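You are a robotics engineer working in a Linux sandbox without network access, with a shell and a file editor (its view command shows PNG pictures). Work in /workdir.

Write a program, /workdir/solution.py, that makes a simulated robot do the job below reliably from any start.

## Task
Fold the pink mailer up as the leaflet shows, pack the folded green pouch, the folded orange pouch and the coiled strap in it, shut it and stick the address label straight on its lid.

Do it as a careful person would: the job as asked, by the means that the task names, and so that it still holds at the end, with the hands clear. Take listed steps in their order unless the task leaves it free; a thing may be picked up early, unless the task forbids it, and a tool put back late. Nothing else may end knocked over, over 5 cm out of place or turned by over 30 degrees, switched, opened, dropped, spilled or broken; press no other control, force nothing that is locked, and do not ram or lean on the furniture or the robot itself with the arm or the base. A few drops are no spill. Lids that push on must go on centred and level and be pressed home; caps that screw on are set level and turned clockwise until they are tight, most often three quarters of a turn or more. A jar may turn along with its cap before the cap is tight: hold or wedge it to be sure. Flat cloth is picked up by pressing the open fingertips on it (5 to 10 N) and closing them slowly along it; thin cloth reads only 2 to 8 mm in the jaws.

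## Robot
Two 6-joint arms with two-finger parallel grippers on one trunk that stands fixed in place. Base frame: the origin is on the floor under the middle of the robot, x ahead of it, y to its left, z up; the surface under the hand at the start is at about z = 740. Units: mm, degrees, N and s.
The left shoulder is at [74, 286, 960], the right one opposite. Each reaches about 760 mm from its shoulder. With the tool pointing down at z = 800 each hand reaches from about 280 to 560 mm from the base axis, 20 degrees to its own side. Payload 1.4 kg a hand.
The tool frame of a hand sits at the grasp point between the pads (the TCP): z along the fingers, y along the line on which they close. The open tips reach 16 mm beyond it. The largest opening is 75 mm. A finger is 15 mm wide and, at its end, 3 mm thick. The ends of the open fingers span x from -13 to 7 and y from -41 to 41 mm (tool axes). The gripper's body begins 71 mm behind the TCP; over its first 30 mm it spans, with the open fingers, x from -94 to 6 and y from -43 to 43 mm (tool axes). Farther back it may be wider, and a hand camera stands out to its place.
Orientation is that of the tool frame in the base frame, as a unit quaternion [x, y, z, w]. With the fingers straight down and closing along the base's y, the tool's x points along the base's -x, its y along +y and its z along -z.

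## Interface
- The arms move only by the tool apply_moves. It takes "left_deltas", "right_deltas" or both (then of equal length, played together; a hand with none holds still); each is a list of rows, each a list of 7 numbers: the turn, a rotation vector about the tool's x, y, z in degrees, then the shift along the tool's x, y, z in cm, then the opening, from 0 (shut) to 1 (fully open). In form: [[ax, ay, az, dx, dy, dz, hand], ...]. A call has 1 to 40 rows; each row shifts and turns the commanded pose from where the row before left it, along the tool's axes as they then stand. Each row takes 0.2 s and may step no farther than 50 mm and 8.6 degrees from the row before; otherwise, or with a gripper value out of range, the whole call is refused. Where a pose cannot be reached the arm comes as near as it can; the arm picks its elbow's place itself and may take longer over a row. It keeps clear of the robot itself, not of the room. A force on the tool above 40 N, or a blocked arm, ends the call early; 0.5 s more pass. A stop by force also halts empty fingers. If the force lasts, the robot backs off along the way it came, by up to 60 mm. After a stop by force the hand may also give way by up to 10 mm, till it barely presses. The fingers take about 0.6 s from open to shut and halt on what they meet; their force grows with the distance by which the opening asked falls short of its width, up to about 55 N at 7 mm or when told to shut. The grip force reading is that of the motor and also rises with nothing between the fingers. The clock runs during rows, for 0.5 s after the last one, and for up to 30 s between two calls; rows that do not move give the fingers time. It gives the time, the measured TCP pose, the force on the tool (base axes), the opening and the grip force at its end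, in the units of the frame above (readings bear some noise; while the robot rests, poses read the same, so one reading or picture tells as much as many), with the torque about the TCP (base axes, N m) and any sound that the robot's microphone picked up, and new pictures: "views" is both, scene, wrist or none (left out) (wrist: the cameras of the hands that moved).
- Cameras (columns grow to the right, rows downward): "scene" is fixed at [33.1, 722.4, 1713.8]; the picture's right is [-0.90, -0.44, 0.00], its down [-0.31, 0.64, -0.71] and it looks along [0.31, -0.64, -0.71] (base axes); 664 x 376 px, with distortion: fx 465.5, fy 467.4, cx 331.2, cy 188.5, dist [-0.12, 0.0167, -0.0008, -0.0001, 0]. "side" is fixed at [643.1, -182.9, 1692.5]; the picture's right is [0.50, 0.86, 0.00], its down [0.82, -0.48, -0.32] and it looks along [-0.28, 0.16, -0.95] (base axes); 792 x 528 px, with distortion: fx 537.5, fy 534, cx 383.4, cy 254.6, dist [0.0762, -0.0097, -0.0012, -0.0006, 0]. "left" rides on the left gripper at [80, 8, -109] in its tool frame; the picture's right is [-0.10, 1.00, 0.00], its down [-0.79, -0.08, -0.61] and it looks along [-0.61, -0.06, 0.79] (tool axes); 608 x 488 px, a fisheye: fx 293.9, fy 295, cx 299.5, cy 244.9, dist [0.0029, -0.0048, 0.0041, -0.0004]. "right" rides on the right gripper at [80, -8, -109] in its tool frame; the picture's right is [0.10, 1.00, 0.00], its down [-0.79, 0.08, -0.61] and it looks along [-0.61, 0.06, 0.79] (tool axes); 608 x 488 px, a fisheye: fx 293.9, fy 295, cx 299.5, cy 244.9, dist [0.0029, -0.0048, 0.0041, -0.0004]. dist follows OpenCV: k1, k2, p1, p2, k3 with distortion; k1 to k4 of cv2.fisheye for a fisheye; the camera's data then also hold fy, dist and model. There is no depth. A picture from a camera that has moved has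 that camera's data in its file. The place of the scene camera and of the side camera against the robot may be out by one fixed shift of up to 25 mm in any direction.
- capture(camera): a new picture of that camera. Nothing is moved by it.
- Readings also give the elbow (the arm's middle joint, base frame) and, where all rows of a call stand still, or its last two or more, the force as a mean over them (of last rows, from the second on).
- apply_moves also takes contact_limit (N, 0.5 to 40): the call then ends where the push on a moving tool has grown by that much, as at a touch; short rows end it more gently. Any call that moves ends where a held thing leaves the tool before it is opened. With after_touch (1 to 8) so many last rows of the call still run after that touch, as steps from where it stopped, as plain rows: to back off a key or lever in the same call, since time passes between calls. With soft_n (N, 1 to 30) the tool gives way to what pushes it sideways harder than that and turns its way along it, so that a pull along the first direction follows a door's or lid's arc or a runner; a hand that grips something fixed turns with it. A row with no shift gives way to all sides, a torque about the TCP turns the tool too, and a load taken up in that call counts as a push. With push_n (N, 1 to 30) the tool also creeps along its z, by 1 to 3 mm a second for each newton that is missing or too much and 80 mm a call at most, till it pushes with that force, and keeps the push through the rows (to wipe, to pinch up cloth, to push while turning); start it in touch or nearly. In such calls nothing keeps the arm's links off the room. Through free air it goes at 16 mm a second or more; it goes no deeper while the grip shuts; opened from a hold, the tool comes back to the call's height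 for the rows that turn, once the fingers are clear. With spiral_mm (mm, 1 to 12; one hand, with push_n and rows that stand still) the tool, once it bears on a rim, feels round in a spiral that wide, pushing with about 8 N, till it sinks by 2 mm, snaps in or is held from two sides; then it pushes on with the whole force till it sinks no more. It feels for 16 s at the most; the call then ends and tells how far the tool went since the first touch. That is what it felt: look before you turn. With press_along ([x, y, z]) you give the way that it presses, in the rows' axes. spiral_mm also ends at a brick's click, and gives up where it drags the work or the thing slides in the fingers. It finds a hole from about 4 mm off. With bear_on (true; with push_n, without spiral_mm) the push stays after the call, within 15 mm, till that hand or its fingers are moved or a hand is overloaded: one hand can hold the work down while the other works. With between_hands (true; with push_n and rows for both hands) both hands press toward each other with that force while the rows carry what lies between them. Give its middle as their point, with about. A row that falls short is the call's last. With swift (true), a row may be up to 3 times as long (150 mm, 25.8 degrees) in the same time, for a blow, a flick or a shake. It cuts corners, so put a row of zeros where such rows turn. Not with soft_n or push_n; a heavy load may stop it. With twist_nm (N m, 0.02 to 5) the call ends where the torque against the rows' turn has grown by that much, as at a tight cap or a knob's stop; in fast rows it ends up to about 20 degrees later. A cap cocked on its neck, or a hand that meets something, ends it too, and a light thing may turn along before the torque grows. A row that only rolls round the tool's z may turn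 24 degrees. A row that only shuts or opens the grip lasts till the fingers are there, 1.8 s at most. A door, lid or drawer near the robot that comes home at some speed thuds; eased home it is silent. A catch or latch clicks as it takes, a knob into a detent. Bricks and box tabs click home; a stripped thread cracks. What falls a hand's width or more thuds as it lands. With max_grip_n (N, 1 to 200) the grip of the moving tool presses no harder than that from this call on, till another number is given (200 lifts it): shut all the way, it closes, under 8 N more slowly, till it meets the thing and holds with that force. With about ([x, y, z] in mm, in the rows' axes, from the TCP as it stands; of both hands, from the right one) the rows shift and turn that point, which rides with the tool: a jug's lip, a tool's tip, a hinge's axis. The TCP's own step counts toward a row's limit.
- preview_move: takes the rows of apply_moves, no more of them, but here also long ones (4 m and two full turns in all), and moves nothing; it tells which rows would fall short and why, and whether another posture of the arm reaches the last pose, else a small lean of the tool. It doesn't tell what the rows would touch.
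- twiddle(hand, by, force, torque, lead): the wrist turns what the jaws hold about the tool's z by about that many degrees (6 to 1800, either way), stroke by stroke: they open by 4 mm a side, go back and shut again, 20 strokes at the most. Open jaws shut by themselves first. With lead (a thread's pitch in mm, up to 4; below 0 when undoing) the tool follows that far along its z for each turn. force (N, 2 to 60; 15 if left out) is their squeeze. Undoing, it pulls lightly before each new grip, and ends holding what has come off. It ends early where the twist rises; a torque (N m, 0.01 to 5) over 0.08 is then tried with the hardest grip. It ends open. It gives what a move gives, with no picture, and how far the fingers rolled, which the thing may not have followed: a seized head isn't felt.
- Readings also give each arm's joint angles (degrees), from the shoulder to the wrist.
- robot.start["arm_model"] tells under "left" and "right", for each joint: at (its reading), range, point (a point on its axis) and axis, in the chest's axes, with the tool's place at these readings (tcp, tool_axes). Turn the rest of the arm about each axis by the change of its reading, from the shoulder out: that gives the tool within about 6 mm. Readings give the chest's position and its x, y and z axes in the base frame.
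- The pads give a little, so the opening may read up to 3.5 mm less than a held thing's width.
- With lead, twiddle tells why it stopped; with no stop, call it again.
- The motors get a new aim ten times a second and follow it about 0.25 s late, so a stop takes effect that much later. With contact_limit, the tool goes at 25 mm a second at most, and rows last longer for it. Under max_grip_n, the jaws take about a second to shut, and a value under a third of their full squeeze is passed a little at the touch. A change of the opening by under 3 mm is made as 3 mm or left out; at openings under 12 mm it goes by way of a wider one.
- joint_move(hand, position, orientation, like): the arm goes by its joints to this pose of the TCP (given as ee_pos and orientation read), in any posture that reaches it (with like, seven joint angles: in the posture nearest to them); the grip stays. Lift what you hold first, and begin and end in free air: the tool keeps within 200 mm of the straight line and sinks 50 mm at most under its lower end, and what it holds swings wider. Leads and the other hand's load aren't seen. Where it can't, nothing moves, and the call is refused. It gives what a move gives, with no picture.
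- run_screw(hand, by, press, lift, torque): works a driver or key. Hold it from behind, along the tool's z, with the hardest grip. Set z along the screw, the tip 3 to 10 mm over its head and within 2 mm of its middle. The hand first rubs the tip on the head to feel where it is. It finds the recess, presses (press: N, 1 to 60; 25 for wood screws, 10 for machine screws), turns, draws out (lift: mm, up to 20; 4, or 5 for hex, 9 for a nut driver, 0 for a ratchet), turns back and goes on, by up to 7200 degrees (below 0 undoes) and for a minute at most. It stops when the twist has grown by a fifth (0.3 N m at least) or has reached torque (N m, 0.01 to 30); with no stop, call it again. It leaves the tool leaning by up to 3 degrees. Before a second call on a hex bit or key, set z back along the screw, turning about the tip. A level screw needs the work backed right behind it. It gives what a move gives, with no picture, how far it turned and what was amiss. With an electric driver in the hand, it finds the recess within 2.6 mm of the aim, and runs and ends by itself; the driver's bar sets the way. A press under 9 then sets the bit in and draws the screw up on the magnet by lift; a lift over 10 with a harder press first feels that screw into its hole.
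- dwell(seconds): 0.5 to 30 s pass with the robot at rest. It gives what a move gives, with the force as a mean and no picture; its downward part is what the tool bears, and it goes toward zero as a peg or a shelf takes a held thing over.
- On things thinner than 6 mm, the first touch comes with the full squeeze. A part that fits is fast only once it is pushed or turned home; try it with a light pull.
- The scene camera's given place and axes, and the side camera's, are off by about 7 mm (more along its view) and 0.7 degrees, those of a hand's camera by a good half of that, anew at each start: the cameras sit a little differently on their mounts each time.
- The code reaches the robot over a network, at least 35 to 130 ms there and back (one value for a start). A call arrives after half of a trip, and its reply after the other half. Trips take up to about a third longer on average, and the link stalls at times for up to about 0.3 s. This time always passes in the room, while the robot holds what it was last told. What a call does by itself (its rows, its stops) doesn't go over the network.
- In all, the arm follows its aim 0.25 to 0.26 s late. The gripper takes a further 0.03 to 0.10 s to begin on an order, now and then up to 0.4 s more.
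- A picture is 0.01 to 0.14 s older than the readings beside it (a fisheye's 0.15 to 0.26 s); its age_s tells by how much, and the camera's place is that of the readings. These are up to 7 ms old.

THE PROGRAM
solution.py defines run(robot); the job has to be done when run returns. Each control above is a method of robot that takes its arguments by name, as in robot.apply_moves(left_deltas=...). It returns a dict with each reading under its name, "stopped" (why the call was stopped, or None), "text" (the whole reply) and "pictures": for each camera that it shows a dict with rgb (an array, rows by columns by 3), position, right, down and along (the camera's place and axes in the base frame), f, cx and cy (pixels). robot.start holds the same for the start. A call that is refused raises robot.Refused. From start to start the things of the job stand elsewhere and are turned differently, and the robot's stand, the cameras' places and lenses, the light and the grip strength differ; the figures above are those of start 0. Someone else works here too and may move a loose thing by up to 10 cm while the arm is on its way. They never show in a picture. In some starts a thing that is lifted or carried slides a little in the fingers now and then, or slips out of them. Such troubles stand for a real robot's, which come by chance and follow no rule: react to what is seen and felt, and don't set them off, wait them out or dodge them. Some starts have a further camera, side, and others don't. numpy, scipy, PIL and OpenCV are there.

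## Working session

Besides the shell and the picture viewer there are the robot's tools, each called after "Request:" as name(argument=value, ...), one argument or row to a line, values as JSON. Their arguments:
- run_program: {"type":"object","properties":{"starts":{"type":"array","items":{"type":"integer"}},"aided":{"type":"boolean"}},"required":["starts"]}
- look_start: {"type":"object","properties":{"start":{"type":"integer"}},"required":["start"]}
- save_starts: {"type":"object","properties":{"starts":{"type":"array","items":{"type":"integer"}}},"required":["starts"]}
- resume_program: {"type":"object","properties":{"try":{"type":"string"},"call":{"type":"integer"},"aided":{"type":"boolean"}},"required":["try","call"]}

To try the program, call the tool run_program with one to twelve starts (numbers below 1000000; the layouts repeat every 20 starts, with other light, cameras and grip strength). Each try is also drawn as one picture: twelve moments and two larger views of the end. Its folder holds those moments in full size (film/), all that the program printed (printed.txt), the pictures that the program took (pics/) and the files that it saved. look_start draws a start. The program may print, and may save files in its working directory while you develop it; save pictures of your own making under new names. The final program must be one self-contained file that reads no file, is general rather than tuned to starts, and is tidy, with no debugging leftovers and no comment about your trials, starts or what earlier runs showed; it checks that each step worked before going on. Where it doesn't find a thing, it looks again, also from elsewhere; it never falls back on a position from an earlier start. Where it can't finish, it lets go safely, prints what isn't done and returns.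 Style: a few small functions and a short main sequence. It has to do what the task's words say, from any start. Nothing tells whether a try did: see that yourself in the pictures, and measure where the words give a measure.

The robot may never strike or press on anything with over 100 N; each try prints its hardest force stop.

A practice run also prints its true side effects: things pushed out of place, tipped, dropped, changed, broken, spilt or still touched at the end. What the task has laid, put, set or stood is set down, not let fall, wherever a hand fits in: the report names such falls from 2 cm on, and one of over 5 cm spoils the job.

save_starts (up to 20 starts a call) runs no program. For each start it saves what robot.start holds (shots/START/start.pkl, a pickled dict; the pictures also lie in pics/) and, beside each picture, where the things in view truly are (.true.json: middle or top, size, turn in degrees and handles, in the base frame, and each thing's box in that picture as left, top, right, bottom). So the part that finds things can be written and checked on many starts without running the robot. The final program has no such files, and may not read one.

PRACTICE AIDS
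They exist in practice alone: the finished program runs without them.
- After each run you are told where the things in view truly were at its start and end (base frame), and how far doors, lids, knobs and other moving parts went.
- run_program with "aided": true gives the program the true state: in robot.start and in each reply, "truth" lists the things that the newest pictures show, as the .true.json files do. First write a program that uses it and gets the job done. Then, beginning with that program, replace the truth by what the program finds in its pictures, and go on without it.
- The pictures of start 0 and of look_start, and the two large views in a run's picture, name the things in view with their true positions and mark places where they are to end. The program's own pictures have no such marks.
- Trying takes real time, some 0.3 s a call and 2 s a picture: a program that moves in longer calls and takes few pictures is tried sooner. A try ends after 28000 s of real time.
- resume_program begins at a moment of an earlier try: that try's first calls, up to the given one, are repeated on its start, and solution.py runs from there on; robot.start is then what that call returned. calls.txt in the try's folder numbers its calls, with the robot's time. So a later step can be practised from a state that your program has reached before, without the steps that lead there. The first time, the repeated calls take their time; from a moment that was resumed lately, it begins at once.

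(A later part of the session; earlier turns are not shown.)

View /workdir/tmp/o.png

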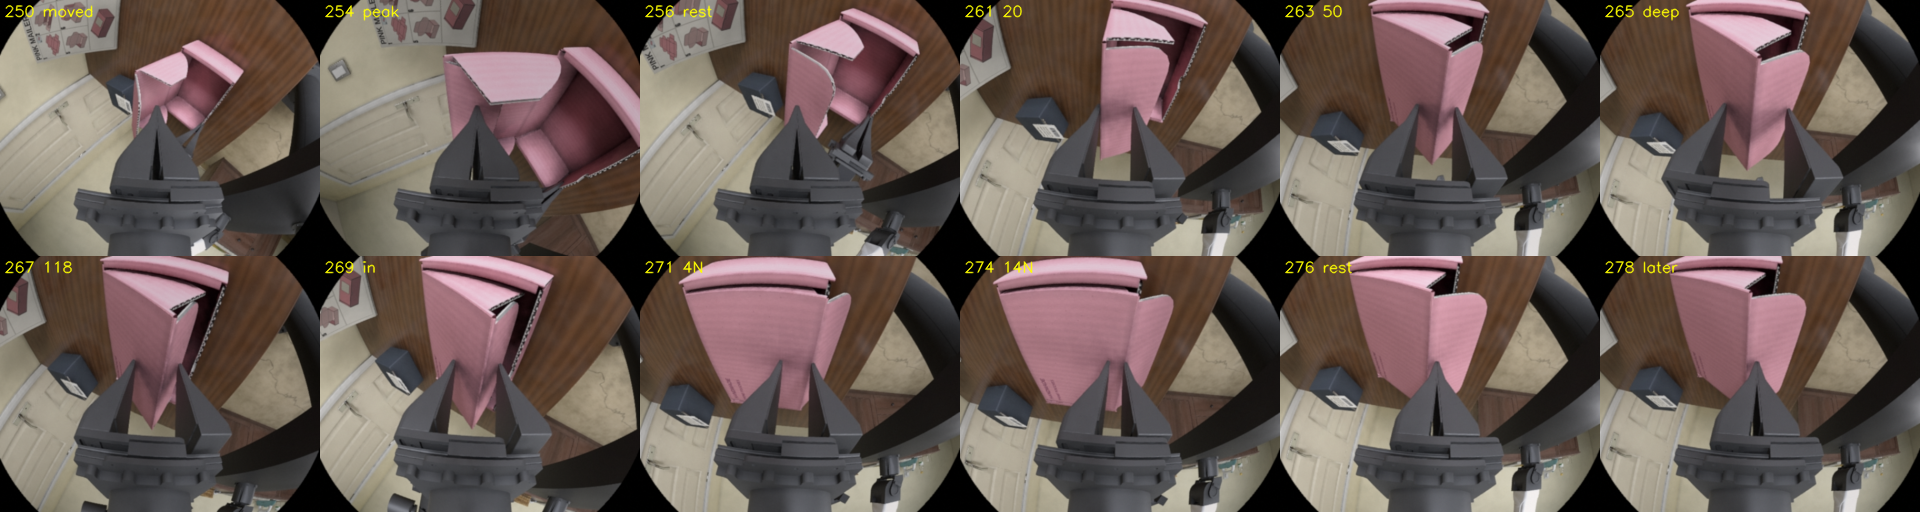

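```bash
cd /workdir; wc -l dev/*.py; cat solution.py
```

```text
   81 dev/box.py
   75 dev/cal.py
   73 dev/dry.py
  125 dev/exp.py
   51 dev/flat.py
  133 dev/lib.py
   28 dev/plan.py
  349 dev/s2.py
  222 dev/steps.py
 1137 total
import sys; sys.path.insert(0,'/workdir/dev')
from s2 import *
@safe
def run(robot):
    b=Dev(robot,('063_start1',247)); A=b.ang; A.update(back=89,front=89,Lbear=90,Rbear=90,Lfear=90,Rfear=90,Lout=90,Ltop=90,Linn=90,Rout=90,Rtop=90,Rinn=90,Lwing=93,Rwing=93,tuck=150)
    b.path({'right':[b.W(1,[120,-60,230],L(-25,40),x=OUT)]})
    G=frame(402,10,-90); b.path({'left':[(b.goal['left'],None),(G@inv(b.M)@b.goal['left'],None)]},50); b.M=G; b.look('moved',('right',),True)
    tuck_over(b); ungrab(b,-1); ready(b,-1); A.update(lid=70,tuck=110); shut(b,b.now.get('lid',0),b.now.get('tuck',90)); A.update(lid=90,tuck=90); home(b)
```

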